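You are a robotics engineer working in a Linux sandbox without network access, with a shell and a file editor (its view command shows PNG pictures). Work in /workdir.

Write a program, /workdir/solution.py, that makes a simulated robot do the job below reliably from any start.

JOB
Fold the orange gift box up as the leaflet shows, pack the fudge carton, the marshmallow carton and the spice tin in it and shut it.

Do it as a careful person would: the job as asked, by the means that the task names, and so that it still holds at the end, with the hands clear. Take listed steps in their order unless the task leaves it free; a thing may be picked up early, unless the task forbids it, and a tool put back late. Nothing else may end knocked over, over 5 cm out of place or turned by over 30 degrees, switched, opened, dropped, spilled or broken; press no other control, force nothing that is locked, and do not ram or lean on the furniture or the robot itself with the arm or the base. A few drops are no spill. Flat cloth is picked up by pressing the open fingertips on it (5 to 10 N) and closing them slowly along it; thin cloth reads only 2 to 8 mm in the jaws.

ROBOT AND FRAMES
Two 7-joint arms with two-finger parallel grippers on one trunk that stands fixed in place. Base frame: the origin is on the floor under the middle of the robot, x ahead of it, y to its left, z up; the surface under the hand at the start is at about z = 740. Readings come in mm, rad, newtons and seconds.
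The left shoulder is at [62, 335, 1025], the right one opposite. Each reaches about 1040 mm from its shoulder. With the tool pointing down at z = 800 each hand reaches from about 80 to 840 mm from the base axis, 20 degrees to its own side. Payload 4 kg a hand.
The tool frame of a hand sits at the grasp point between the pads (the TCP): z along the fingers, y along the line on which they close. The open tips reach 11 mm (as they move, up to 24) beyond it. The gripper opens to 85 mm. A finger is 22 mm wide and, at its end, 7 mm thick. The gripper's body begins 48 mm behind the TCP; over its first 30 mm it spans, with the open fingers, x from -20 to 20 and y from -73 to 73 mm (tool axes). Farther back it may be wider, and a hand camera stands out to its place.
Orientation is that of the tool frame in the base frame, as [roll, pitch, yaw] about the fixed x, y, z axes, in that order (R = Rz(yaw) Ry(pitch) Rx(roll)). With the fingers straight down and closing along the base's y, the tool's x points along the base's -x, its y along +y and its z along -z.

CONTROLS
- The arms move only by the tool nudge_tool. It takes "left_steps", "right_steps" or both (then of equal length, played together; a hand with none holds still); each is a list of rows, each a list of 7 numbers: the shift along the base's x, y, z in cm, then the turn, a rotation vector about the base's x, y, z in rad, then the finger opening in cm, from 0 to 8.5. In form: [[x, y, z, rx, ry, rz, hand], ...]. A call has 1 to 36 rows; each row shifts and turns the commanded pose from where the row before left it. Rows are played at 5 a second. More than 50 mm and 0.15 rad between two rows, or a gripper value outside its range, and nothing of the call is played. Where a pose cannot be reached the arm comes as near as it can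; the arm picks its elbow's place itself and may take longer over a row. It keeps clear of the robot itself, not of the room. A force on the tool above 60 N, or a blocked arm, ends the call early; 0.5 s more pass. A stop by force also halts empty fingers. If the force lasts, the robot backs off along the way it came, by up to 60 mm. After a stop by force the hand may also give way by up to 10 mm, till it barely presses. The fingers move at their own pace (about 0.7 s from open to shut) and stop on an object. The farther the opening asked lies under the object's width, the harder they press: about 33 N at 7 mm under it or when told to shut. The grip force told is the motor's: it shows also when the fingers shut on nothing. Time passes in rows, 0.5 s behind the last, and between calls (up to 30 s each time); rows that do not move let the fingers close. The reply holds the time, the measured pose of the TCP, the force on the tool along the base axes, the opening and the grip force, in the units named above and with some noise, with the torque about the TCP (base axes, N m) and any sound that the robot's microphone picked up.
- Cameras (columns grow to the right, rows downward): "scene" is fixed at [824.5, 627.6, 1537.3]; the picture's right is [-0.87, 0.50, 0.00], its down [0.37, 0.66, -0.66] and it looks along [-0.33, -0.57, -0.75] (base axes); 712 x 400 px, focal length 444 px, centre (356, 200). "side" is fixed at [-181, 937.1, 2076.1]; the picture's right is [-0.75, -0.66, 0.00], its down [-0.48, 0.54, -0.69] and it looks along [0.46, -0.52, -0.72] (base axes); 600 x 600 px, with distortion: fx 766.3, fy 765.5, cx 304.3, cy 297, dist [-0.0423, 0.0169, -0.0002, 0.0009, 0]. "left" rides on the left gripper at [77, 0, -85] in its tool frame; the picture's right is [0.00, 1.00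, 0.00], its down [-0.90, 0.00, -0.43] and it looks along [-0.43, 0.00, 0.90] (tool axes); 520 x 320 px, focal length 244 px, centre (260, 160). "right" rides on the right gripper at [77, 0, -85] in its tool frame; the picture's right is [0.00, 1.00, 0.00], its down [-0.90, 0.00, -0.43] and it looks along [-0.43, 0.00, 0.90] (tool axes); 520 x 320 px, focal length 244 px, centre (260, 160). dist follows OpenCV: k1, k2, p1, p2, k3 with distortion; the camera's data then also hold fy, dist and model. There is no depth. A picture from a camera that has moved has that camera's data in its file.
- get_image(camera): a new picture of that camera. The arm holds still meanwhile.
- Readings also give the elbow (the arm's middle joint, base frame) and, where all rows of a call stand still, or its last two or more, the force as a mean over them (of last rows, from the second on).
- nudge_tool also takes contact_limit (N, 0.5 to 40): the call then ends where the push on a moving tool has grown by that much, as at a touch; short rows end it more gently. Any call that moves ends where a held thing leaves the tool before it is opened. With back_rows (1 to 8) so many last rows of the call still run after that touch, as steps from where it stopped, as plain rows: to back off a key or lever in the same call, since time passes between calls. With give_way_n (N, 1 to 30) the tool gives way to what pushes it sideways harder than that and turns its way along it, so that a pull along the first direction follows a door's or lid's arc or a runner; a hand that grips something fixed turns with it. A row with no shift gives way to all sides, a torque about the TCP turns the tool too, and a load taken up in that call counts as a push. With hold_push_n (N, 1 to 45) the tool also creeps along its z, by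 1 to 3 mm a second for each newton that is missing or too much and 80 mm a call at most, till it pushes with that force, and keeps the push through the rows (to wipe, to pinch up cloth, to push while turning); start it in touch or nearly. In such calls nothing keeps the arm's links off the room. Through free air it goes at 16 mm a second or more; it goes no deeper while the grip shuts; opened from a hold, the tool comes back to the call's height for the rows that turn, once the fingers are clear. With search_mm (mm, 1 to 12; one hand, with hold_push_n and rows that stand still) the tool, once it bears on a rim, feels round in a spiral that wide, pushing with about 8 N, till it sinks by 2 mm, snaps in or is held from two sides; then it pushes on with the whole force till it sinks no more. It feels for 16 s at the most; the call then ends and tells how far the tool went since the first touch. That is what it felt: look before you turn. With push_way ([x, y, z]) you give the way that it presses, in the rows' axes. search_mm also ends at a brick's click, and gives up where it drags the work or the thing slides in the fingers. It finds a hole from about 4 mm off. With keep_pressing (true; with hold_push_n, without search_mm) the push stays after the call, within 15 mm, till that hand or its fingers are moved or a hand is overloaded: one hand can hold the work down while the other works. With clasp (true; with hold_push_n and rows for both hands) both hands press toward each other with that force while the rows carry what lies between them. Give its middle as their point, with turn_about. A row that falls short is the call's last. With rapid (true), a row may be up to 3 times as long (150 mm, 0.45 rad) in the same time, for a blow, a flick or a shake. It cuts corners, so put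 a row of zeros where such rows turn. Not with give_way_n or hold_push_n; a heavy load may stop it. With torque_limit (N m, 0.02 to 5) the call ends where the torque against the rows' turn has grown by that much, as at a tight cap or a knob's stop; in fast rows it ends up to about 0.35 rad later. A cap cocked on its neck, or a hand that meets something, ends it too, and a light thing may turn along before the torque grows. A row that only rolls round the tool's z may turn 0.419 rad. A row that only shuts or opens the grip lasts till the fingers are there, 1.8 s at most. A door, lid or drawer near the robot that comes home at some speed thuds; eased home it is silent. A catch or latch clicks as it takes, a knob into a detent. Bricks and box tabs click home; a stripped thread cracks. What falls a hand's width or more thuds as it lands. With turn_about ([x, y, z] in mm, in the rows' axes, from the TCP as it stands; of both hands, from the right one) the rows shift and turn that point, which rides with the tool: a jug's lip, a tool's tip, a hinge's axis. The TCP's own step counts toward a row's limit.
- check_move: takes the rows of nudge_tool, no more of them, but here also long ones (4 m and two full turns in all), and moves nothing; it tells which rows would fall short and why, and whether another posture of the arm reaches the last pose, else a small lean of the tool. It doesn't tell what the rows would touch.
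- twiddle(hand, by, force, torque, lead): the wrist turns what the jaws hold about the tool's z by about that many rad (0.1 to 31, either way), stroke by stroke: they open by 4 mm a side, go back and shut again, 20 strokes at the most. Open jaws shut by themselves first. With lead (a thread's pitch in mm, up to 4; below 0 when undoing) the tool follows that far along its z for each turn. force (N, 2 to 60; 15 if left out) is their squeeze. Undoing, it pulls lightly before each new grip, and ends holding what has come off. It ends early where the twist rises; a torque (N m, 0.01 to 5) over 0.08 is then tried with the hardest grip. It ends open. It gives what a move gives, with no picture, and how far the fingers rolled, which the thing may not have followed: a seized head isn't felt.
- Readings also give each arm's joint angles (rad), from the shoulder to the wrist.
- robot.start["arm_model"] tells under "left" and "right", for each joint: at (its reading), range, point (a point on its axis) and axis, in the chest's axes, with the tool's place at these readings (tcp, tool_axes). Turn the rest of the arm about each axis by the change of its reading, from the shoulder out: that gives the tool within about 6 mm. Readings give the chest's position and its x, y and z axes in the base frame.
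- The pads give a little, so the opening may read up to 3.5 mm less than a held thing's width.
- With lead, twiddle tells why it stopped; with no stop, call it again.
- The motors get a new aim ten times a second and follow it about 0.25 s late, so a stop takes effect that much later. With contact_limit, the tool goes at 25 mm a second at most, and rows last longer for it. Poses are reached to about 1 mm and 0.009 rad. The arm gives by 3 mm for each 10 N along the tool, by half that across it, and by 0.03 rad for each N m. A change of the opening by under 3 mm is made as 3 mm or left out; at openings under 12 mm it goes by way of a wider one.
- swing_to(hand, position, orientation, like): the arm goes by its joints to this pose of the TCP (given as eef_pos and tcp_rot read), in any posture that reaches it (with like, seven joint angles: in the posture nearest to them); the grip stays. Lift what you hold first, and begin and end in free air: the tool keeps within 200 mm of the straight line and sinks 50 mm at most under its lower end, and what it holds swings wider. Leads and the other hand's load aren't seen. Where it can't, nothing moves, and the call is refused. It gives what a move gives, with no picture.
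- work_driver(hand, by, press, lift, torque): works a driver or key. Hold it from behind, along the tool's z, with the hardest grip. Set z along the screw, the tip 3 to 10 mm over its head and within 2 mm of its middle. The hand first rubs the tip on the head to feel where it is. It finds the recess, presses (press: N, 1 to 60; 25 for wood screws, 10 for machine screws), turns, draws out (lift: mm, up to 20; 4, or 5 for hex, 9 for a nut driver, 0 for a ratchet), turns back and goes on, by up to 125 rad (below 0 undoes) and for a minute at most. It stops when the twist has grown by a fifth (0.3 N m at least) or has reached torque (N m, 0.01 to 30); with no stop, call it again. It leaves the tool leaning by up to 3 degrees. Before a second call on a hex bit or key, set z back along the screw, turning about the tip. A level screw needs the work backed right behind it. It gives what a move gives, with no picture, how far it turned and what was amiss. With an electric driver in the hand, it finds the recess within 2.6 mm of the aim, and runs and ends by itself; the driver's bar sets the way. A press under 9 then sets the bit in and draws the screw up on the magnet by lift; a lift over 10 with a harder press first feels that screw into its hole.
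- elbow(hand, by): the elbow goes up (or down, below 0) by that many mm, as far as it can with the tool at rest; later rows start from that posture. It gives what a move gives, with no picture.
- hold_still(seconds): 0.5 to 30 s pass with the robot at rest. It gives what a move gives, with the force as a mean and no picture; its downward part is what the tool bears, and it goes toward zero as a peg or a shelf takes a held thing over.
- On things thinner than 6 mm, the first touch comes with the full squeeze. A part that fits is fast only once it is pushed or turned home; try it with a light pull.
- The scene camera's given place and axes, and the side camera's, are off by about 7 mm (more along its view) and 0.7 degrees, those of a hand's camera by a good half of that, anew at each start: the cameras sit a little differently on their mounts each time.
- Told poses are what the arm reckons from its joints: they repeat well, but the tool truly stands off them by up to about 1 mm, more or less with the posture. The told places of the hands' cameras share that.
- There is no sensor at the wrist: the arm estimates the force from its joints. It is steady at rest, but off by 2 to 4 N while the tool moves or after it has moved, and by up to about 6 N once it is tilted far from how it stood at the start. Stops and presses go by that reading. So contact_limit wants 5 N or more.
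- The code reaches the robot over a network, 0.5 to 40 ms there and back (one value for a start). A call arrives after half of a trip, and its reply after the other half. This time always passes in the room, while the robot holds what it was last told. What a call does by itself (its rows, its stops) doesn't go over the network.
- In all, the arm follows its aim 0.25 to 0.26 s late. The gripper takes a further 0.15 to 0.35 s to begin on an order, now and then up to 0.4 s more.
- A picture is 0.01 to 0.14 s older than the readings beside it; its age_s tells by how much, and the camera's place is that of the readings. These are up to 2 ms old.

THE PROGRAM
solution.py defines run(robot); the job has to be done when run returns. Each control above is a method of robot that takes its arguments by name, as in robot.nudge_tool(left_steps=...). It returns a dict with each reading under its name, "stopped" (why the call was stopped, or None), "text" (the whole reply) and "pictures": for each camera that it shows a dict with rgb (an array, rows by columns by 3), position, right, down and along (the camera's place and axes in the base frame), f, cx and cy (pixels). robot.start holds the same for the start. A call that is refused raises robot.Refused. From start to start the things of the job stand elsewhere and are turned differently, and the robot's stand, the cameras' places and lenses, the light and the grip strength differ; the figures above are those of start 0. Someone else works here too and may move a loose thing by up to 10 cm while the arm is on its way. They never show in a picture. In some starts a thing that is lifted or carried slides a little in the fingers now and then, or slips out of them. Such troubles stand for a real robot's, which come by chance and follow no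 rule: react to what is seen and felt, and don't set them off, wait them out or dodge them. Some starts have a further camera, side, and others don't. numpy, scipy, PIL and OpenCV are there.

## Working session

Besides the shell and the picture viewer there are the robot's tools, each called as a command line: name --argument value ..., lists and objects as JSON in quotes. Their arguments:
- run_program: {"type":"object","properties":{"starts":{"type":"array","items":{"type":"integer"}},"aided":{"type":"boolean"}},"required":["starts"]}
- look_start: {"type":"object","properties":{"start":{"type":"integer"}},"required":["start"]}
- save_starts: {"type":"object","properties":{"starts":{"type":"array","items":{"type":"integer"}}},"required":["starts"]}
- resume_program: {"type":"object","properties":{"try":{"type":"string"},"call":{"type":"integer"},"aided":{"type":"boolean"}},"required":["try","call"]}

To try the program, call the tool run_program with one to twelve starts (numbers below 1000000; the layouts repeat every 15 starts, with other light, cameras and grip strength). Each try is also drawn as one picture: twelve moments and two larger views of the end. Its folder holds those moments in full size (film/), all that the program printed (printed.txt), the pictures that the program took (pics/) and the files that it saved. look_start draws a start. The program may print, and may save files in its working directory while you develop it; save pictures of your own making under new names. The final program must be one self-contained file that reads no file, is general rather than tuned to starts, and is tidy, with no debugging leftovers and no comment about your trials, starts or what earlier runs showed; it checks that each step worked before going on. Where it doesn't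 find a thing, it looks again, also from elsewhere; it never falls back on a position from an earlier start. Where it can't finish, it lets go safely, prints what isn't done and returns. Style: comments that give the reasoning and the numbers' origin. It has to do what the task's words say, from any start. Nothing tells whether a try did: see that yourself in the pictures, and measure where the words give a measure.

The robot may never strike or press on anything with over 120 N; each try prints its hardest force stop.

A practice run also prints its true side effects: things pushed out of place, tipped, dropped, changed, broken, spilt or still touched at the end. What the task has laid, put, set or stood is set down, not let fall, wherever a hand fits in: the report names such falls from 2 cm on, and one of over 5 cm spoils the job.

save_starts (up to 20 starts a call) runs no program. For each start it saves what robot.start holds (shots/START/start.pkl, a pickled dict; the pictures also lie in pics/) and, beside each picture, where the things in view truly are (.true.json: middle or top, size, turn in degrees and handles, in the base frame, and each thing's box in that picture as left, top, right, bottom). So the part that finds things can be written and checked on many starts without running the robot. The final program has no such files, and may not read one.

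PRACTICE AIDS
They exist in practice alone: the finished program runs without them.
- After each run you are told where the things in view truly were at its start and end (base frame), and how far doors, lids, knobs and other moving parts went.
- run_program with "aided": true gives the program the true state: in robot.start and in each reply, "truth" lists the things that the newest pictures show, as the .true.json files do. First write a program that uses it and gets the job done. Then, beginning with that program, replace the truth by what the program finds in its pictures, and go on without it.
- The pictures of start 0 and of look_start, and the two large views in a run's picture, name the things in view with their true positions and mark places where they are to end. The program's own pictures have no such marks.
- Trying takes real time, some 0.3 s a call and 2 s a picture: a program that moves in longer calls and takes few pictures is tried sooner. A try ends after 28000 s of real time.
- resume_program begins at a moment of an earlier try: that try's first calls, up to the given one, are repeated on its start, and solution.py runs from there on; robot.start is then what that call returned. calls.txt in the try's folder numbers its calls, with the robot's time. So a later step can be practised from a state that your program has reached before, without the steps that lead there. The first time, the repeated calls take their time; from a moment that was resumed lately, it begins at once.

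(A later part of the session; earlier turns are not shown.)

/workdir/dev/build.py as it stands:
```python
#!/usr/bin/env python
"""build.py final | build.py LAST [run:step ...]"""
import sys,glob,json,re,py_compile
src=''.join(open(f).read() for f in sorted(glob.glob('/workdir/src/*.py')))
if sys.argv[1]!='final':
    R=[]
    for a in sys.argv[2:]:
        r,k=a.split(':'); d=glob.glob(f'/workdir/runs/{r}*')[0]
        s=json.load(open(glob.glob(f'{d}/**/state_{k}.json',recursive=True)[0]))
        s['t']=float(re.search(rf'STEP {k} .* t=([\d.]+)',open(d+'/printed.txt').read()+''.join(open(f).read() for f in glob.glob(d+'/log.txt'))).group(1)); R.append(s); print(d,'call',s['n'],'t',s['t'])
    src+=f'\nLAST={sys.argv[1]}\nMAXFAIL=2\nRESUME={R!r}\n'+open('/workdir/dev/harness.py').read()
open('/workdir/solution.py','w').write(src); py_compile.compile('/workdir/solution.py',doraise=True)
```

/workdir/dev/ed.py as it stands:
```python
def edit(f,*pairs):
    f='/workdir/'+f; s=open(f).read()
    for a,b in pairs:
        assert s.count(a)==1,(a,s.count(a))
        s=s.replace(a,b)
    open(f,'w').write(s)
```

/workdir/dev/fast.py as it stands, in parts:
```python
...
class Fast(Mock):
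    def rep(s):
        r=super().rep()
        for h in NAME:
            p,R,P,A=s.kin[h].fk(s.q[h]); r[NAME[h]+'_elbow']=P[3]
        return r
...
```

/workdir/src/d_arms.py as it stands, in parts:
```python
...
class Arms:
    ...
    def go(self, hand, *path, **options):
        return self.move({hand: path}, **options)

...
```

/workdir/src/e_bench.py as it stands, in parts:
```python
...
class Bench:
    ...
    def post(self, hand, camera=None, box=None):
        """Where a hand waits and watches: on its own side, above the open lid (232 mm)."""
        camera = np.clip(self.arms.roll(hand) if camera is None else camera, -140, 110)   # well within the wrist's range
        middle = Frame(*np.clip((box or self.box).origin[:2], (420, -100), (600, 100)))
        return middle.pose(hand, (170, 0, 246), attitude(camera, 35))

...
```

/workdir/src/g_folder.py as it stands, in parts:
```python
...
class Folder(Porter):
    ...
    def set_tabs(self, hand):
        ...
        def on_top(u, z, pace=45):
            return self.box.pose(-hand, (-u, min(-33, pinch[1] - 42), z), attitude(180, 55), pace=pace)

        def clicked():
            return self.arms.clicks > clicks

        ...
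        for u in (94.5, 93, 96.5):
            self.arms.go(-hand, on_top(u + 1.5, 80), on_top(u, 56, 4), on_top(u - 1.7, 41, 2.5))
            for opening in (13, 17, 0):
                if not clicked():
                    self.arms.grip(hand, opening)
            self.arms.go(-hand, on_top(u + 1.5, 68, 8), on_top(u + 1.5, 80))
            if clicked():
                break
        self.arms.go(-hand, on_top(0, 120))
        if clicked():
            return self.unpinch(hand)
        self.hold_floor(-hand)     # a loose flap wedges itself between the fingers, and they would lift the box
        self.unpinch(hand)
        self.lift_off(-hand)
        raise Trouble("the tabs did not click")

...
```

```bash
cd /workdir && cat dev/fast.py | head -120; time python dev/fast.py 0 7 8 2>&1 | tail -30
```

```text
# kinematics only: min-norm controller as fitted to the logs, no pictures
import sys; ARG=sys.argv[1:]
src=open('/workdir/dev/mock.py').read(); exec(src[:src.index("IK='noik'")])
c=open('/workdir/dev/ctl.py').read(); exec(c[c.index('def step'):c.index('def replay')])
WALL=[630,705,722,735,845,812,765,822,805,735,680,685,760,712,718]
class Fast(Mock):
    def rep(s):
        r=super().rep()
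        for h in NAME:
            p,R,P,A=s.kin[h].fk(s.q[h]); r[NAME[h]+'_elbow']=P[3]
        return r
    def where(s):
        st=[f.name for f in traceback.extract_stack() if f.filename=='<string>']; st=[n for n in st if n not in ('<module>','run','carry_out','call','move','go','grip','carry','rep','where','nudge_tool','swing_to','elbow','note','swing','<dictcomp>','<listcomp>')]
        return '/'.join(st[:2])
    def note(s,h,e=0):
        k=s.kin[h]; q=s.q[h]; p,R,P,A=k.fk(q); m=np.minimum(q-k.rng[:,0],k.rng[:,1]-q); d=s.bad.setdefault((s.where(),NAME[h][0]),dict(y=0,m=9,j=0,e=0,j2=9,j6=9,z=2000))
        d['y']=max(d['y'],-h*P[3][1],-h*P[5][1]); d['e']=max(d['e'],e); d['j2']=min(d['j2'],q[1]); d['j6']=min(d['j6'],q[5]); d['z']=min(d['z'],P[3][2])
        if m.min()<d['m']: d['m'],d['j']=m.min(),m.argmin()+1
    def swing_to(s,hand,position,orientation,like):
        h=1 if hand=='right' else -1; s.w[h][:2]=np.array(position),Rot.from_euler('xyz',orientation).as_matrix(); q=np.array(like); old=s.q[h]
        for i in range(25): q=step(s.kin[h],q,*s.w[h][:2],null=lambda q,P,A:.4*(like-q))
        s.q[h]=q; s.note(h); s.swings.append(f"{s.where()}:{hand[0]}{abs(q-old).max():.1f}"); s.t+=3; return s.rep()
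    def nudge_tool(s,left_steps=None,right_steps=None,contact_limit=None):
        for h,rows in ((1,right_steps),(-1,left_steps)):
            k=s.kin[h]; lo,hi=k.rng.T
            for r in rows or []:
                assert norm(r[:3])<=5 and norm(r[3:6])<=.15 and 0<=r[6]<=8.5 and len(rows)<=36
                w=s.w[h]; w[0]=w[0]+np.array(r[:3])*10; w[1]=Rot.from_rotvec(r[3:6]).as_matrix()@w[1]; w[2]=r[6]*10
                s.q[h]=step(k,s.q[h],w[0],w[1],null=lambda q,P,A:-.5*((q-hi+.35).clip(0)+(q-lo-.35).clip(None,0)))
                p,R,*_=k.fk(s.q[h]); s.note(h,norm(p-w[0])+300*norm(Rot.from_matrix(R@w[1].T).as_rotvec()))
            if rows and TRACE and TRACE in s.where(): print(s.where(),NAME[h][0],s.q[h].round(1),k.fk(s.q[h])[2][3].round())
        s.t+=len(left_steps or right_steps)*.2+.5; return s.rep()
    def elbow(s,hand,by):
        h=1 if hand=='right' else -1; k=s.kin[h]; z=k.fk(s.q[h])[2][3][2]+by
        for i in range(200):
            if k.fk(s.q[h])[2][3][2]<z: break
            s.q[h]=step(k,s.q[h],*s.w[h][:2],null=lambda q,P,A:.05*np.eye(7)[2]*np.sign(q[2]))
        s.note(h); return s.rep()
    def get_image(s,camera): s.pics+=1; return {'pictures':{camera:None},'text':'','stopped':None}
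class Bare:
    bare=None
    def read(s,m,p): return abs(p[1])<650
class Blind(Job):
    def view(s,hand): s.arms.call('get_image',camera=NAME[hand]); return Bare()
    def locate(s,views,folded=()): return True
    def sight(s,item,views,least=0):
        if item.place is None: t=s.arms.robot.T[item.name]; item.place=np.array([*t['centre'][:2],t['yaw'],0.])
        return True
    def survey(s):
        for h in NAME: s.arms.swing(h,ROOM.pose(h,VANTAGES[0][:3],attitude(VANTAGES[0][3])))
        for v in VANTAGES[:3]: s.overview(*v)
        b=s.arms.robot.T['orange gift box']; s.box=Frame(*b['centre'][:2],b['yaw']); s.edge=Frame(XE[s.arms.robot.n],0)
    def locked(s,*a): return True
TRACE=next((a[2:] for a in ARG if a.startswith('t=')),None)
def one(n):
    r=Fast(n); r.swings=[]; Blind(r).run(); return n,r.t,r.calls,r.swings,r.bad
if __name__=='__main__':
    from multiprocessing import Pool
    N=[int(a) for a in ARG if a.isdigit()] or range(15); A={}
    for n,t,c,sw,bad in (Pool(2).map(one,N) if len(N)>1 else map(one,N)):
        print(n,'t',round(t),'calls',c,len(sw),'swings',[x for x in sw[2:] if float(x[-3:])>1.3] if 'v' not in ARG else sw)
        for k,d in bad.items():
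            f=[]
            if d['y']>(560 if k[1]=='r' else 700): f.append(f"y{d['y']:.0f}")
            if d['e']>1: f.append(f"ERR{d['e']:.0f}")
            if d['m']<.12: f.append(f"j{d['j']}lim{d['m']:.2f}")
            if d['j2']<0: f.append('j2flip')
            if d['j6']<0: f.append('j6flip')
            if d['z']<930: f.append(f"z{d['z']:.0f}")
            if f: A.setdefault(k,[]).append(f"{n}:"+','.join(f))
    for k,v in A.items(): print(k,' '.join(v))
lock the left inner wall: the tabs did not click
lock the right inner wall: the tabs did not click
The box is folded, packed and shut.
lock the left inner wall: the tabs did not click
lock the right inner wall: the tabs did not click
The box is folded, packed and shut.
lock the left inner wall: the tabs did not click
lock the right inner wall: the tabs did not click
The box is folded, packed and shut.
0 t 685 calls 339 16 swings ['look/settle:r3.1', 'look/settle:l3.0']
7 t 707 calls 345 16 swings ['outer_wall/to_edge:l1.4', 'look/settle:r3.1', 'look/settle:l3.0']
8 t 676 calls 343 11 swings ['look/settle:r3.0', 'look/settle:l2.6']
('look/settle', 'r') 0:ERR346,j1lim0.00,j2flip 7:ERR326,j1lim0.00,j2flip 8:ERR296,j1lim0.00,j2flip
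('look/settle', 'l') 0:y731,ERR823,j3lim0.00,j2flip 7:y729,ERR786,j3lim0.00,j2flip 8:ERR954,j3lim0.00,j2flip,j6flip
('lift_back', 'r') 0:j6flip 7:j6flip
('back_wall', 'l') 0:ERR2 7:ERR2
('inner_wall', 'l') 0:z911 7:z893
('inner_wall/set_tabs', 'l') 0:y749,ERR1112,j7lim0.00,z879 7:y750,ERR1080,j7lim0.00,z877 8:y749,ERR1051,j7lim0.00,z872
('inner_wall/set_tabs', 'r') 0:y750,ERR704,j7lim0.00,j2flip,j6flip,z880 7:y750,ERR697,j7lim0.00,j2flip,j6flip,z879 8:y749,ERR845,j7lim0.00,j2flip,z882
('let_go/try_to', 'r') 0:j1lim0.00,j2flip 7:j1lim0.00,j2flip 8:ERR2,j4lim0.00,j2flip
('let_go/try_to', 'l') 0:ERR911,j3lim0.00 7:ERR1018,j3lim0.00 8:ERR1001,j3lim0.00
('inner_wall', 'r') 0:y561 7:y565
('outer_wall/to_edge', 'l') 7:j2flip
('outer_wall', 'r') 7:j4lim0.08
('inner_wall/to_distance', 'l') 7:j2flip
('front_wall', 'l') 8:j6flip
('shut', 'r') 8:j6lim0.06
real	0m29.416s
user	0m44.854s
sys	0m0.476s
```

```bash
cd /workdir && python - <<'E'
import sys; sys.path.insert(0,'dev')
from ed import edit
edit('src/g_folder.py',('''        self.arms.go(-hand, on_top(0, 120))
        if clicked():''','''        self.arms.go(-hand, on_top(0, 120), self.post(-hand))
        if clicked():'''))
edit('dev/fast.py',("""        s.t+=len(left_steps or right_steps)*.2+.5; return s.rep()""","""        s.t+=len(left_steps or right_steps)*.2+.5; r=s.rep()
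        if 'noclick' not in ARG and any(x[0][6]==1.3 for x in (left_steps,right_steps) if x): r['text']+='\\nheard: click'
        return r"""))
E
python dev/fast.py 0 7 noclick 2>&1 | tail -22; python dev/fast.py 1 8 2>&1 | tail -12
```

```text
lock the left inner wall: the tabs did not click
lock the right inner wall: the tabs did not click
The box is folded, packed and shut.
lock the left inner wall: the tabs did not click
lock the right inner wall: the tabs did not click
The box is folded, packed and shut.
0 t 667 calls 334 13 swings []
7 t 692 calls 341 14 swings ['outer_wall/to_edge:l1.4']
('lift_back', 'r') 0:j6flip 7:j6flip
('back_wall', 'l') 0:ERR2 7:ERR2
('inner_wall', 'l') 0:z911 7:z893
('inner_wall', 'r') 0:y561 7:y565
('outer_wall/to_edge', 'l') 7:j2flip
('outer_wall', 'r') 7:j4lim0.08
('inner_wall/to_distance', 'l') 7:j2flip
The box is folded, packed and shut.
The box is folded, packed and shut.
1 t 631 calls 304 14 swings ['look/settle:l2.6']
8 t 615 calls 300 10 swings []
('look/settle', 'l') 1:j6flip
('front_wall', 'l') 1:j6flip 8:j6flip
('lift_back', 'r') 1:j6flip
('inner_wall', 'l') 1:z926
('inner_wall', 'r') 1:y562
('shut', 'r') 8:j6lim0.06
```

```bash
cd /workdir && python dev/build.py 17
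```

```text
(no output)
```

run_program --starts '[45,46,55,53]' --aided true

```text
start 45: the program ran to its end; ended at 472 s after 230 calls; force stops 0; side effects: none; picture: runs/047_start45/film.png
truly, at the start (base frame, mm): orange gift box middle [525.0, 51.0, 741.0], turned -100.0 degrees; fudge carton middle [605.0, 407.0, 755.0], turned 167.0 degrees; orange gift box inside top [529.0, 50.0, 743.0], turned -100.0 degrees; marshmallow carton middle [453.0, 354.0, 756.0], turned -24.0 degrees; spice tin middle [722.0, -229.0, 756.0], turned -171.0 degrees; orange gift box right outer wall middle [502.0, -74.0, 741.0], turned to 0.0 degrees (shut 90.0, open 0.0); orange gift box right wall top middle [496.0, -106.0, 741.0], turned to 0.0 degrees (shut 90.0, open 0.0); orange gift box right back ear middle [591.0, -85.0, 741.0], turned to 0.0 degrees (shut 90.0, open 0.0); orange gift box right inner wall middle [490.0, -137.0, 741.0], turned to 0.0 degrees (shut 90.0, open 0.0); orange gift box right front ear middle [415.0, -53.0, 741.0], turned to -0.0 degrees (shut 90.0, open 0.0); orange gift box right lid wing middle [683.0, -88.0, 741.0], turned to 0.0 degrees (shut 90.0, open 0.0); orange gift box back wall middle [614.0, 35.0, 741.0], turned to -0.0 degrees (shut 90.0, open 0.0); orange gift box front wall middle [436.0, 67.0, 741.0], turned to 0.0 degrees (shut 90.0, open 0.0); orange gift box lid middle [701.0, 19.0, 741.0], turned to -0.0 degrees (shut 90.0, open 0.0); orange gift box left front ear middle [459.0, 187.0, 741.0], turned to -0.0 degrees (shut 90.0, open 0.0); orange gift box left inner wall middle [559.0, 240.0, 741.0], turned to 0.0 degrees (shut 90.0, open 0.0)
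truly, at the end (base frame, mm): orange gift box middle [567.0, -249.0, 741.0], turned -89.0 degrees; fudge carton middle [605.0, 407.0, 755.0], turned 167.0 degrees; orange gift box inside top [571.0, -249.0, 743.0], turned -89.0 degrees; marshmallow carton middle [459.0, 400.0, 756.0], turned -24.0 degrees; spice tin middle [719.0, -401.0, 756.0], turned -171.0 degrees; orange gift box tuck flap middle [698.0, -246.0, 932.0], turned to 0.0 degrees (shut 90.0, open 0.0); orange gift box lid middle [668.0, -247.0, 852.0], turned to -0.8 degrees (shut 90.0, open 0.0); orange gift box right lid wing middle [672.0, -355.0, 854.0], turned to -1.2 degrees (shut 90.0, open 0.0); orange gift box left lid wing middle [661.0, -139.0, 856.0], turned to 14.2 degrees (shut 90.0, open 0.0); orange gift box front wall middle [498.0, -251.0, 769.0], turned to 76.0 degrees (shut 90.0, open 0.0); orange gift box right front ear middle [527.0, -345.0, 775.0], turned to 90.6 degrees (shut 90.0, open 0.0); orange gift box right inner wall middle [571.0, -412.0, 809.0], turned to 1.1 degrees (shut 90.0, open 0.0); orange gift box right back ear middle [614.0, -343.0, 777.0], turned to 89.9 degrees (shut 90.0, open 0.0); orange gift box back wall middle [638.0, -247.0, 769.0], turned to 70.5 degrees (shut 90.0, open 0.0); orange gift box right wall top middle [570.0, -390.0, 785.0], turned to 1.0 degrees (shut 90.0, open 0.0); orange gift box left front ear middle [523.0, -156.0, 775.0], turned to 92.1 degrees (shut 90.0, open 0.0)
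truly, parts that move: orange gift box right outer wall turns from 90 (shut) to 0 (open) degrees: 0 at the start, 0 to 93.6 on the way, 48.6 at the end; orange gift box right wall top turns from 90 (shut) to 0 (open) degrees: 0 at the start, 0 to 6.2 on the way, 1 at the end; orange gift box right back ear turns from 90 (shut) to 0 (open) degrees: 0 at the start, 0 to 159.5 on the way, 89.9 at the end; orange gift box right inner wall turns from 90 (shut) to 0 (open) degrees: 0 at the start, 0 to 5.3 on the way, 1.1 at the end; orange gift box right front ear turns from 90 (shut) to 0 (open) degrees: -0 at the start, -0 to 158 on the way, 90.6 at the end; orange gift box right lid wing turns from 90 (shut) to 0 (open) degrees: 0 at the start, -1.2 to 0 on the way, -1.2 at the end; orange gift box back wall turns from 90 (shut) to 0 (open) degrees: -0 at the start, -0.8 to 134 on the way, 70.5 at the end; orange gift box front wall turns from 90 (shut) to 0 (open) degrees: 0 at the start, 0 to 132.7 on the way, 76 at the end
lock the left inner wall: the box was not recognised
STOPPED the box was not recognised

start 46: the program ran to its end; ended at 746 s after 347 calls; force stops 0; side effects: none; picture: runs/047_start46/film.png
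truly, at the start (base frame, mm): orange gift box middle [558.0, -46.0, 741.0], turned -115.0 degrees; fudge carton middle [764.0, 424.0, 755.0], turned -64.0 degrees; orange gift box inside top [561.0, -47.0, 743.0], turned -115.0 degrees; marshmallow carton middle [472.0, 183.0, 756.0], turned 15.0 degrees; spice tin middle [624.0, -372.0, 756.0], turned -35.0 degrees; orange gift box right wall top middle [491.0, -191.0, 741.0], turned to 0.0 degrees (shut 90.0, open 0.0); orange gift box right inner wall middle [478.0, -220.0, 741.0], turned to 0.0 degrees (shut 90.0, open 0.0); orange gift box right outer wall middle [504.0, -161.0, 741.0], turned to 0.0 degrees (shut 90.0, open 0.0); orange gift box right back ear middle [588.0, -194.0, 741.0], turned to 0.0 degrees (shut 90.0, open 0.0); orange gift box right front ear middle [426.0, -119.0, 741.0], turned to -0.0 degrees (shut 90.0, open 0.0); orange gift box right lid wing middle [677.0, -219.0, 741.0], turned to 0.0 degrees (shut 90.0, open 0.0); orange gift box back wall middle [640.0, -83.0, 741.0], turned to -0.0 degrees (shut 90.0, open 0.0); orange gift box left front ear middle [527.0, 103.0, 741.0], turned to -0.0 degrees (shut 90.0, open 0.0); orange gift box front wall middle [475.0, -8.0, 741.0], turned to 0.0 degrees (shut 90.0, open 0.0); orange gift box left inner wall middle [637.0, 129.0, 741.0], turned to 0.0 degrees (shut 90.0, open 0.0); orange gift box left wall top middle [624.0, 100.0, 741.0], turned to 0.0 degrees (shut 90.0, open 0.0)
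truly, at the end (base frame, mm): orange gift box middle [559.0, -109.0, 741.0], turned -99.0 degrees; fudge carton middle [729.0, 430.0, 755.0], turned -63.0 degrees; orange gift box inside top [563.0, -110.0, 743.0], turned -99.0 degrees; marshmallow carton middle [469.0, 400.0, 756.0], turned 15.0 degrees; spice tin middle [630.0, -401.0, 756.0], turned -35.0 degrees; orange gift box lid middle [663.0, -126.0, 851.0], turned to -0.7 degrees (shut 90.0, open 0.0); orange gift box left lid wing middle [677.0, -19.0, 854.0], turned to 14.6 degrees (shut 90.0, open 0.0); orange gift box left front ear middle [533.0, -7.0, 775.0], turned to 87.7 degrees (shut 90.0, open 0.0); orange gift box left back ear middle [622.0, -19.0, 777.0], turned to 81.2 degrees (shut 90.0, open 0.0); orange gift box right back ear middle [589.0, -210.0, 777.0], turned to 90.0 degrees (shut 90.0, open 0.0); orange gift box back wall middle [631.0, -121.0, 769.0], turned to 68.6 degrees (shut 90.0, open 0.0); orange gift box right lid wing middle [646.0, -233.0, 852.0], turned to -0.5 degrees (shut 90.0, open 0.0); orange gift box right front ear middle [502.0, -196.0, 775.0], turned to 89.1 degrees (shut 90.0, open 0.0); orange gift box left outer wall middle [580.0, 16.0, 749.0], turned to 14.7 degrees (shut 90.0, open 0.0); orange gift box front wall middle [491.0, -98.0, 769.0], turned to 75.0 degrees (shut 90.0, open 0.0); orange gift box left wall top middle [585.0, 47.0, 757.0], turned to -3.4 degrees (shut 90.0, open 0.0)
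truly, parts that move: orange gift box right wall top turns from 90 (shut) to 0 (open) degrees: 0 at the start, 0 to 6.6 on the way, 0.9 at the end; orange gift box right inner wall turns from 90 (shut) to 0 (open) degrees: 0 at the start, 0 to 5.4 on the way, 1 at the end; orange gift box right outer wall turns from 90 (shut) to 0 (open) degrees: 0 at the start, 0 to 94.4 on the way, 44.8 at the end; orange gift box right back ear turns from 90 (shut) to 0 (open) degrees: 0 at the start, 0 to 160.1 on the way, 90 at the end; orange gift box right front ear turns from 90 (shut) to 0 (open) degrees: -0 at the start, -0 to 159.3 on the way, 89.1 at the end; orange gift box right lid wing turns from 90 (shut) to 0 (open) degrees: 0 at the start, -0.6 to 0.2 on the way, -0.5 at the end; orange gift box back wall turns from 90 (shut) to 0 (open) degrees: -0 at the start, -0.9 to 134 on the way, 68.6 at the end; orange gift box left front ear turns from 90 (shut) to 0 (open) degrees: -0 at the start, -0 to 162.9 on the way, 87.7 at the end
lock the left inner wall: the tabs did not click
lock the left inner wall: not done yet
lock the left inner wall: the tabs did not click
lock the left inner wall: not done yet
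lock the left inner wall: the tabs did not click
STOPPED dev: enough

start 55: the program ran to its end; ended at 895 s after 441 calls; force stops 0; side effects: none; picture: runs/047_start55/film.png
truly, at the start (base frame, mm): orange gift box middle [528.0, -129.0, 741.0], turned 20.0 degrees; fudge carton middle [555.0, 225.0, 755.0], turned 89.0 degrees; orange gift box inside top [527.0, -125.0, 743.0], turned 20.0 degrees; marshmallow carton middle [700.0, 320.0, 756.0], turned 127.0 degrees; spice tin middle [698.0, -303.0, 756.0], turned 106.0 degrees; orange gift box left front ear middle [444.0, -255.0, 741.0], turned to -0.0 degrees (shut 90.0, open 0.0); orange gift box tuck flap middle [436.0, 120.0, 741.0], turned to -0.0 degrees (shut 90.0, open 0.0); orange gift box right lid wing middle [567.0, 78.0, 741.0], turned to 0.0 degrees (shut 90.0, open 0.0); orange gift box front wall middle [559.0, -213.0, 741.0], turned to 0.0 degrees (shut 90.0, open 0.0); orange gift box left outer wall middle [408.0, -173.0, 741.0], turned to 0.0 degrees (shut 90.0, open 0.0); orange gift box left wall top middle [378.0, -184.0, 741.0], turned to 0.0 degrees (shut 90.0, open 0.0); orange gift box left inner wall middle [348.0, -195.0, 741.0], turned to 0.0 degrees (shut 90.0, open 0.0); orange gift box lid middle [466.0, 40.0, 741.0], turned to -0.0 degrees (shut 90.0, open 0.0); orange gift box left back ear middle [382.0, -87.0, 741.0], turned to 0.0 degrees (shut 90.0, open 0.0); orange gift box right back ear middle [612.0, -3.0, 741.0], turned to 0.0 degrees (shut 90.0, open 0.0); orange gift box right front ear middle [674.0, -170.0, 741.0], turned to -0.0 degrees (shut 90.0, open 0.0)
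truly, at the end (base frame, mm): orange gift box middle [518.0, 50.0, 741.0], turned -90.0 degrees; fudge carton middle [517.0, 98.0, 758.0], turned 180.0 degrees; orange gift box inside top [522.0, 50.0, 743.0], turned -90.0 degrees; marshmallow carton middle [516.0, 46.0, 759.0], turned 0.0 degrees; spice tin middle [506.0, -2.0, 759.0], turned 152.0 degrees; orange gift box left wall top middle [519.0, 145.0, 799.0], turned to 90.9 degrees (shut 90.0, open 0.0); orange gift box right wall top middle [518.0, -45.0, 800.0], turned to 85.2 degrees (shut 90.0, open 0.0); orange gift box left lid wing middle [519.0, 137.0, 776.0], turned to 88.9 degrees (shut 90.0, open 0.0); orange gift box right lid wing middle [518.0, -37.0, 776.0], turned to 88.9 degrees (shut 90.0, open 0.0); orange gift box left outer wall middle [519.0, 149.0, 771.0], turned to 89.5 degrees (shut 90.0, open 0.0); orange gift box right outer wall middle [518.0, -49.0, 771.0], turned to 89.5 degrees (shut 90.0, open 0.0); orange gift box left inner wall middle [519.0, 141.0, 771.0], turned to 88.4 degrees (shut 90.0, open 0.0); orange gift box right inner wall middle [518.0, -41.0, 772.0], turned to 94.1 degrees (shut 90.0, open 0.0); orange gift box left front ear middle [485.0, 145.0, 770.0], turned to 89.5 degrees (shut 90.0, open 0.0); orange gift box left back ear middle [553.0, 145.0, 769.0], turned to 89.5 degrees (shut 90.0, open 0.0); orange gift box right front ear middle [483.0, -45.0, 770.0], turned to 89.5 degrees (shut 90.0, open 0.0)
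truly, parts that move: orange gift box left front ear turns from 90 (shut) to 0 (open) degrees: -0 at the start, -0 to 163.1 on the way, 89.5 at the end; orange gift box tuck flap turns from 90 (shut) to 0 (open) degrees: -0 at the start, -0.7 to 122.5 on the way, 89.1 at the end; orange gift box right lid wing turns from 90 (shut) to 0 (open) degrees: 0 at the start, -0.5 to 150.9 on the way, 88.9 at the end; orange gift box front wall turns from 90 (shut) to 0 (open) degrees: 0 at the start, -0.4 to 134 on the way, 89.2 at the end; orange gift box left outer wall turns from 90 (shut) to 0 (open) degrees: 0 at the start, -0.1 to 93.6 on the way, 89.5 at the end; orange gift box left wall top turns from 90 (shut) to 0 (open) degrees: 0 at the start, 0 to 98.7 on the way, 90.9 at the end; orange gift box left inner wall turns from 90 (shut) to 0 (open) degrees: 0 at the start, 0 to 110 on the way, 88.4 at the end; orange gift box lid turns from 90 (shut) to 0 (open) degrees: -0 at the start, -5.3 to 90.5 on the way, 90.5 at the end
pack the fudge carton: the load has slipped from the fingers
pack the fudge carton: not done yet
STEP 18 END #441 t=895.30 real=1469

start 53: the program ran to its end; ended at 966 s after 471 calls; force stops 0; side effects: gift box lid is still touched; gift box flap is still touched; picture: runs/047_start53/film.png
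truly, at the start (base frame, mm): orange gift box middle [605.0, -31.0, 741.0], turned -73.0 degrees; fudge carton middle [649.0, 268.0, 755.0], turned 103.0 degrees; orange gift box inside top [609.0, -30.0, 743.0], turned -73.0 degrees; marshmallow carton middle [875.0, 201.0, 756.0], turned -179.0 degrees; spice tin middle [768.0, -248.0, 756.0], turned 25.0 degrees; orange gift box right front ear middle [555.0, -174.0, 741.0], turned to -0.0 degrees (shut 90.0, open 0.0); orange gift box front wall middle [519.0, -57.0, 741.0], turned to 0.0 degrees (shut 90.0, open 0.0); orange gift box right outer wall middle [642.0, -153.0, 741.0], turned to 0.0 degrees (shut 90.0, open 0.0); orange gift box right wall top middle [651.0, -184.0, 741.0], turned to 0.0 degrees (shut 90.0, open 0.0); orange gift box right inner wall middle [660.0, -215.0, 741.0], turned to 0.0 degrees (shut 90.0, open 0.0); orange gift box right back ear middle [726.0, -123.0, 741.0], turned to 0.0 degrees (shut 90.0, open 0.0); orange gift box left front ear middle [485.0, 61.0, 741.0], turned to -0.0 degrees (shut 90.0, open 0.0); orange gift box left inner wall middle [551.0, 153.0, 741.0], turned to 0.0 degrees (shut 90.0, open 0.0); orange gift box back wall middle [692.0, -5.0, 741.0], turned to -0.0 degrees (shut 90.0, open 0.0); orange gift box left wall top middle [560.0, 122.0, 741.0], turned to 0.0 degrees (shut 90.0, open 0.0); orange gift box left outer wall middle [569.0, 91.0, 741.0], turned to 0.0 degrees (shut 90.0, open 0.0)
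truly, at the end (base frame, mm): orange gift box middle [600.0, -120.0, 797.0], turned -75.0 degrees; fudge carton middle [581.0, -52.0, 803.0], turned 19.0 degrees; orange gift box inside top [603.0, -119.0, 800.0], turned -75.0 degrees; marshmallow carton middle [585.0, -94.0, 808.0], turned 19.0 degrees; spice tin middle [567.0, -147.0, 802.0], turned 87.0 degrees; orange gift box tuck flap middle [575.0, -93.0, 983.0], turned to 92.6 degrees (shut 90.0, open 0.0); orange gift box right lid wing middle [617.0, -185.0, 945.0], turned to 78.2 degrees (shut 90.0, open 0.0); orange gift box lid middle [614.0, -92.0, 933.0], turned to -10.7 degrees (shut 90.0, open 0.0); orange gift box left lid wing middle [571.0, -14.0, 914.0], turned to 86.9 degrees (shut 90.0, open 0.0); orange gift box right wall top middle [599.0, -208.0, 866.0], turned to 87.9 degrees (shut 90.0, open 0.0); orange gift box back wall middle [641.0, -100.0, 849.0], turned to 88.8 degrees (shut 90.0, open 0.0); orange gift box right back ear middle [642.0, -199.0, 853.0], turned to 89.5 degrees (shut 90.0, open 0.0); orange gift box right inner wall middle [611.0, -206.0, 840.0], turned to 91.4 degrees (shut 90.0, open 0.0); orange gift box right outer wall middle [613.0, -212.0, 840.0], turned to 89.5 degrees (shut 90.0, open 0.0); orange gift box right front ear middle [583.0, -220.0, 825.0], turned to 89.5 degrees (shut 90.0, open 0.0); orange gift box left wall top middle [551.0, -27.0, 833.0], turned to 88.9 degrees (shut 90.0, open 0.0)
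truly, parts that move: orange gift box right front ear turns from 90 (shut) to 0 (open) degrees: -0 at the start, -0 to 162 on the way, 89.5 at the end; orange gift box front wall turns from 90 (shut) to 0 (open) degrees: 0 at the start, 0 to 128.6 on the way, 89.4 at the end; orange gift box right outer wall turns from 90 (shut) to 0 (open) degrees: 0 at the start, 0 to 93 on the way, 89.5 at the end; orange gift box right wall top turns from 90 (shut) to 0 (open) degrees: 0 at the start, 0 to 99.3 on the way, 87.9 at the end; orange gift box right inner wall turns from 90 (shut) to 0 (open) degrees: 0 at the start, 0 to 108.7 on the way, 91.4 at the end; orange gift box right back ear turns from 90 (shut) to 0 (open) degrees: 0 at the start, 0 to 155.8 on the way, 89.5 at the end; orange gift box left front ear turns from 90 (shut) to 0 (open) degrees: -0 at the start, -0 to 164.4 on the way, 89.5 at the end; orange gift box left inner wall turns from 90 (shut) to 0 (open) degrees: 0 at the start, 0 to 123.5 on the way, 90.1 at the end
move the things to be packed aside: the fingers met something on their way down to the spice tin
move the things to be packed aside: not done yet
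lock the left inner wall: the fold has jammed
lock the left inner wall: not done yet
lock the left inner wall: the fold has jammed
lock the left inner wall: not done yet
shut the lid: a pose is out of reach
while letting go: a pose is out of reach
while letting go: a pose is out of reach
STOPPED the box was not recognised
```

```bash
cd /workdir; for s in 45 46; do echo "== $s"; sed -n '/STEP 7/,$p' runs/047_start$s/log.txt | cut -c1-230; done
```

```text
== 45
STEP 7 raise the right outer wall #176 t=349.70 real=560
  #180 look q0.98 at [360.8  39.3 -90.3] err[ 0.8  0.3 -0.3] fr71/70 ba70/70 Rfe90/91 Rbe90/90 Lfe95/93 Lbe90/86 Lw12/14 Lo53/49
  #181 force {1: 2, -1: 33}
  #182 force {1: 2, -1: 33}
  #183 force {1: 1, -1: 33}
  #184 force {1: 3, -1: 33}
  #188 look q0.98 at [360.   38.5 -90.1] err[ 0.  -0.5 -0.1] fr71 ba71 Rfe88 Rbe91/90 Ro53/49 Lfe96 Lbe90/86 Lw15/14 Lo50
STEP 8 lock the left inner wall #188 t=371.30 real=596
  #191 look q0.96 at [361.7  39.6 -90. ] err[1.7 0.6 0. ] fr69/70 ba70/70 Rfe88/91 Rbe91/90 Ro53/49 Lfe96/93 Lbe92/86 Lw13 Lo56/49
  #200 look q0.88 at [552.1 -82.2 -89.7] err[ 0.1 -0.2  0.3] fr71 ba69 Rfe87/91 Rbe88/90 Ro54 Lfe94/93 Lbe90/86 Lw13/14 Lo51
  #203 look q0.98 at [550.7 -84.1 -89.7] err[-1.3 -2.1  0.3] fr72/71 ba69/69 Rfe91/91 Rbe88/90 Ro54/49 Lfe94 Lbe90 Lw12 Lo50
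  #212 look q0.29 at [ 576.9 -232.   -97.8] err[ 9.9 17.  -8.8] fl7 fr56/76 ba78 Rfe91/91 Rbe88 Ro53 Lfe82/92 Lbe89/86 Lw18/14 Lo85/37 Li13/-1
  #214 look q0.15 at [ 570.5 -219.   -92. ] err[ 3.5 30.  -3. ] fl8 fr78/76 ba91 Rfe84/91 Rbe88 Ro67 Lfe93/92 Lbe90/86 Lw-12/14 Lo51/37 Lt21/-1 Li41/-1
  #216 look q0.12 at [ 574.4 -206.4 -106.6] err[  7.4  42.6 -17.6] fl8 fr61/76 ba83 Rfe97/91 Rbe88 Ro77 Lfe85/92 Lbe89/86 Lw19/14 Lo54/37 Lt28/-1 Li61/-1
lock the left inner wall: the box was not recognised
  #224 look q0.23 at [ 582.2 -230.4  -82.5] err[15.2 18.6  6.5] fr65/76 ba78/70 Rfe91/91 Rbe88/90 Ro54 Lfe97/92 Lbe94 Lw31/14 Lo27 Lt8 Li43
  #227 look q0.33 at [ 578.6 -241.5  -83.7] err[11.6  7.5  5.3] fr67/76 ba84/70 Rfe89/91 Rbe87/90 Ro83 Lfe94/92 Lbe92 Lw-11/14 Lo26 Lt19 Li26
  #230 look q0.15 at [ 588.3 -229.6  -76.8] err[21.3 19.4 12.2] fr61/76 ba86/70 Rfe91/91 Rbe88/90 Ro62 Lfe107/92 Lbe90 Lw56/14 Lo25 Lt12 Li42
STOPPED the box was not recognised
== 46
STEP 7 raise the right outer wall #189 t=375.90 real=600
  #193 look q0.98 at [412.1  40.2 -90.4] err[ 3.1  0.2 -0.4] fr68/68 ba70/69 Rfe89/90 Rbe93/91 Lfe95/92 Lbe87/87 Lw13/14 Lo49/48
  #201 look q0.95 at [410.   39.6 -90.1] err[ 1.  -0.4 -0.1] fr70 ba69 Rfe91/90 Rbe93/91 Ro51/48 Lfe95 Lbe85/87 Lw14/14 Lo49
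STEP 8 lock the left inner wall #201 t=397.70 real=635
  #204 look q0.99 at [411.4  40.  -90.4] err[ 2.4 -0.  -0.4] fr69/68 ba69/69 Rfe91/90 Rbe93/91 Ro52/48 Lfe99/92 Lbe89/87 Lw13 Lo52/48
  #212 look q0.98 at [551.2 -82.2 -89.7] err[ 1.2 -1.2  0.3] fr70 ba69 Rfe92/90 Rbe94/91 Ro52/48 Lfe97 Lbe89/87 Lw13/14 Lo49
  #215 look q0.99 at [550.4 -82.4 -89.7] err[ 0.4 -1.4  0.3] fr71/69 ba68/69 Rfe92/90 Rbe94/91 Ro52/48 Lfe97 Lbe89 Lw13/14 Lo49
  #223 look q0.47 at [ 578.4 -238.3  -95.3] err[16.4  6.7 -5.3] fl5 fr53/75 ba80 Rfe92/90 Rbe94 Ro40 Lfe82/92 Lbe88/86 Lw17/15 Lo83/36 Lt1/-6 Li14/-1
  #225 look q0.61 at [ 567.3 -240.   -88.4] err[5.3 5.  1.6] fr72/75 ba74 Rfe85/90 Rbe91 Ro60 Lfe103/92 Lbe91/86 Lw7/15 Lo30/36 Lt8/-6 Li33/-1
lock the left inner wall: the tabs did not click
  #258 look q0.87 at [ 567.2 -249.2  -88.2] err[ 3.2 -1.2  0.8] fr75/75 ba71/70 Rfe85/90 Rbe91/90 Ro60/45 Lfe94 Lbe85 Lw11/15 Lo13
lock the left inner wall: not done yet
  #261 look q0.94 at [ 566.7 -249.2  -88.6] err[ 2.7 -1.2  0.4] fr74/75 ba72/70 Rfe85/90 Rbe91/90 Ro51/45 Lfe96/92 Lbe89/86 Lw13 Lo12/13
  #269 look q0.96 at [551.3 -79.6 -89.7] err[ 1.3 -0.6  0.3] fr76 ba68 Rfe88/90 Rbe94/90 Ro51 Lfe95/92 Lbe85/86 Lw14/15 Lo16
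  #272 look q0.99 at [550.1 -79.9 -89.9] err[ 0.1 -0.9  0.1] fr77/75 ba67/68 Rfe90/90 Rbe94/90 Ro51/45 Lfe95 Lbe85 Lw14/15 Lo13
  #281 look q0.94 at [571.6 -83.8 -87. ] err[2.6 3.2 0. ] fr76/75 ba70/72 Rfe91/89 Rbe93/90 Ro48 Lfe92/94 Lbe89/86 Lw16/15 Lo93/15 Lt80/-3 Li98/1
lock the left inner wall: the tabs did not click
  #312 look q0.95 at [556.5 -95.5 -94.8] err[ 1.5 -0.5  0.2] fr75 ba69 Rfe95 Rbe92/90 Ro48 Lfe89/87 Lbe86/85 Lw14/15 Lo16 Lt-11/-3 Li8/1
lock the left inner wall: not done yet
  #315 look q0.98 at [554.8 -95.8 -95. ] err[-0.2 -0.8 -0. ] fr76/75 ba68/68 Rfe95/89 Rbe92/90 Ro48/45 Lfe89 Lbe86 Lw14/15 Lo14 Lt-11 Li8
  #317 draw_upright:1235 TEXT ['stopped in row 6 (right hand): the held thing left the tool; the commanded pose is now the measured one']
  #326 look q0.97 at [ 572.6 -102.4  -93.5] err[ 2.6  0.6 -0.5] fr76/75 ba72/72 Rfe95/89 Rbe92/90 Ro46 Lfe90/94 Lbe88/85 Lw13/15 Lo88/14 Lt80/-3 Li98/1
lock the left inner wall: the tabs did not click
STOPPED dev: enough
```

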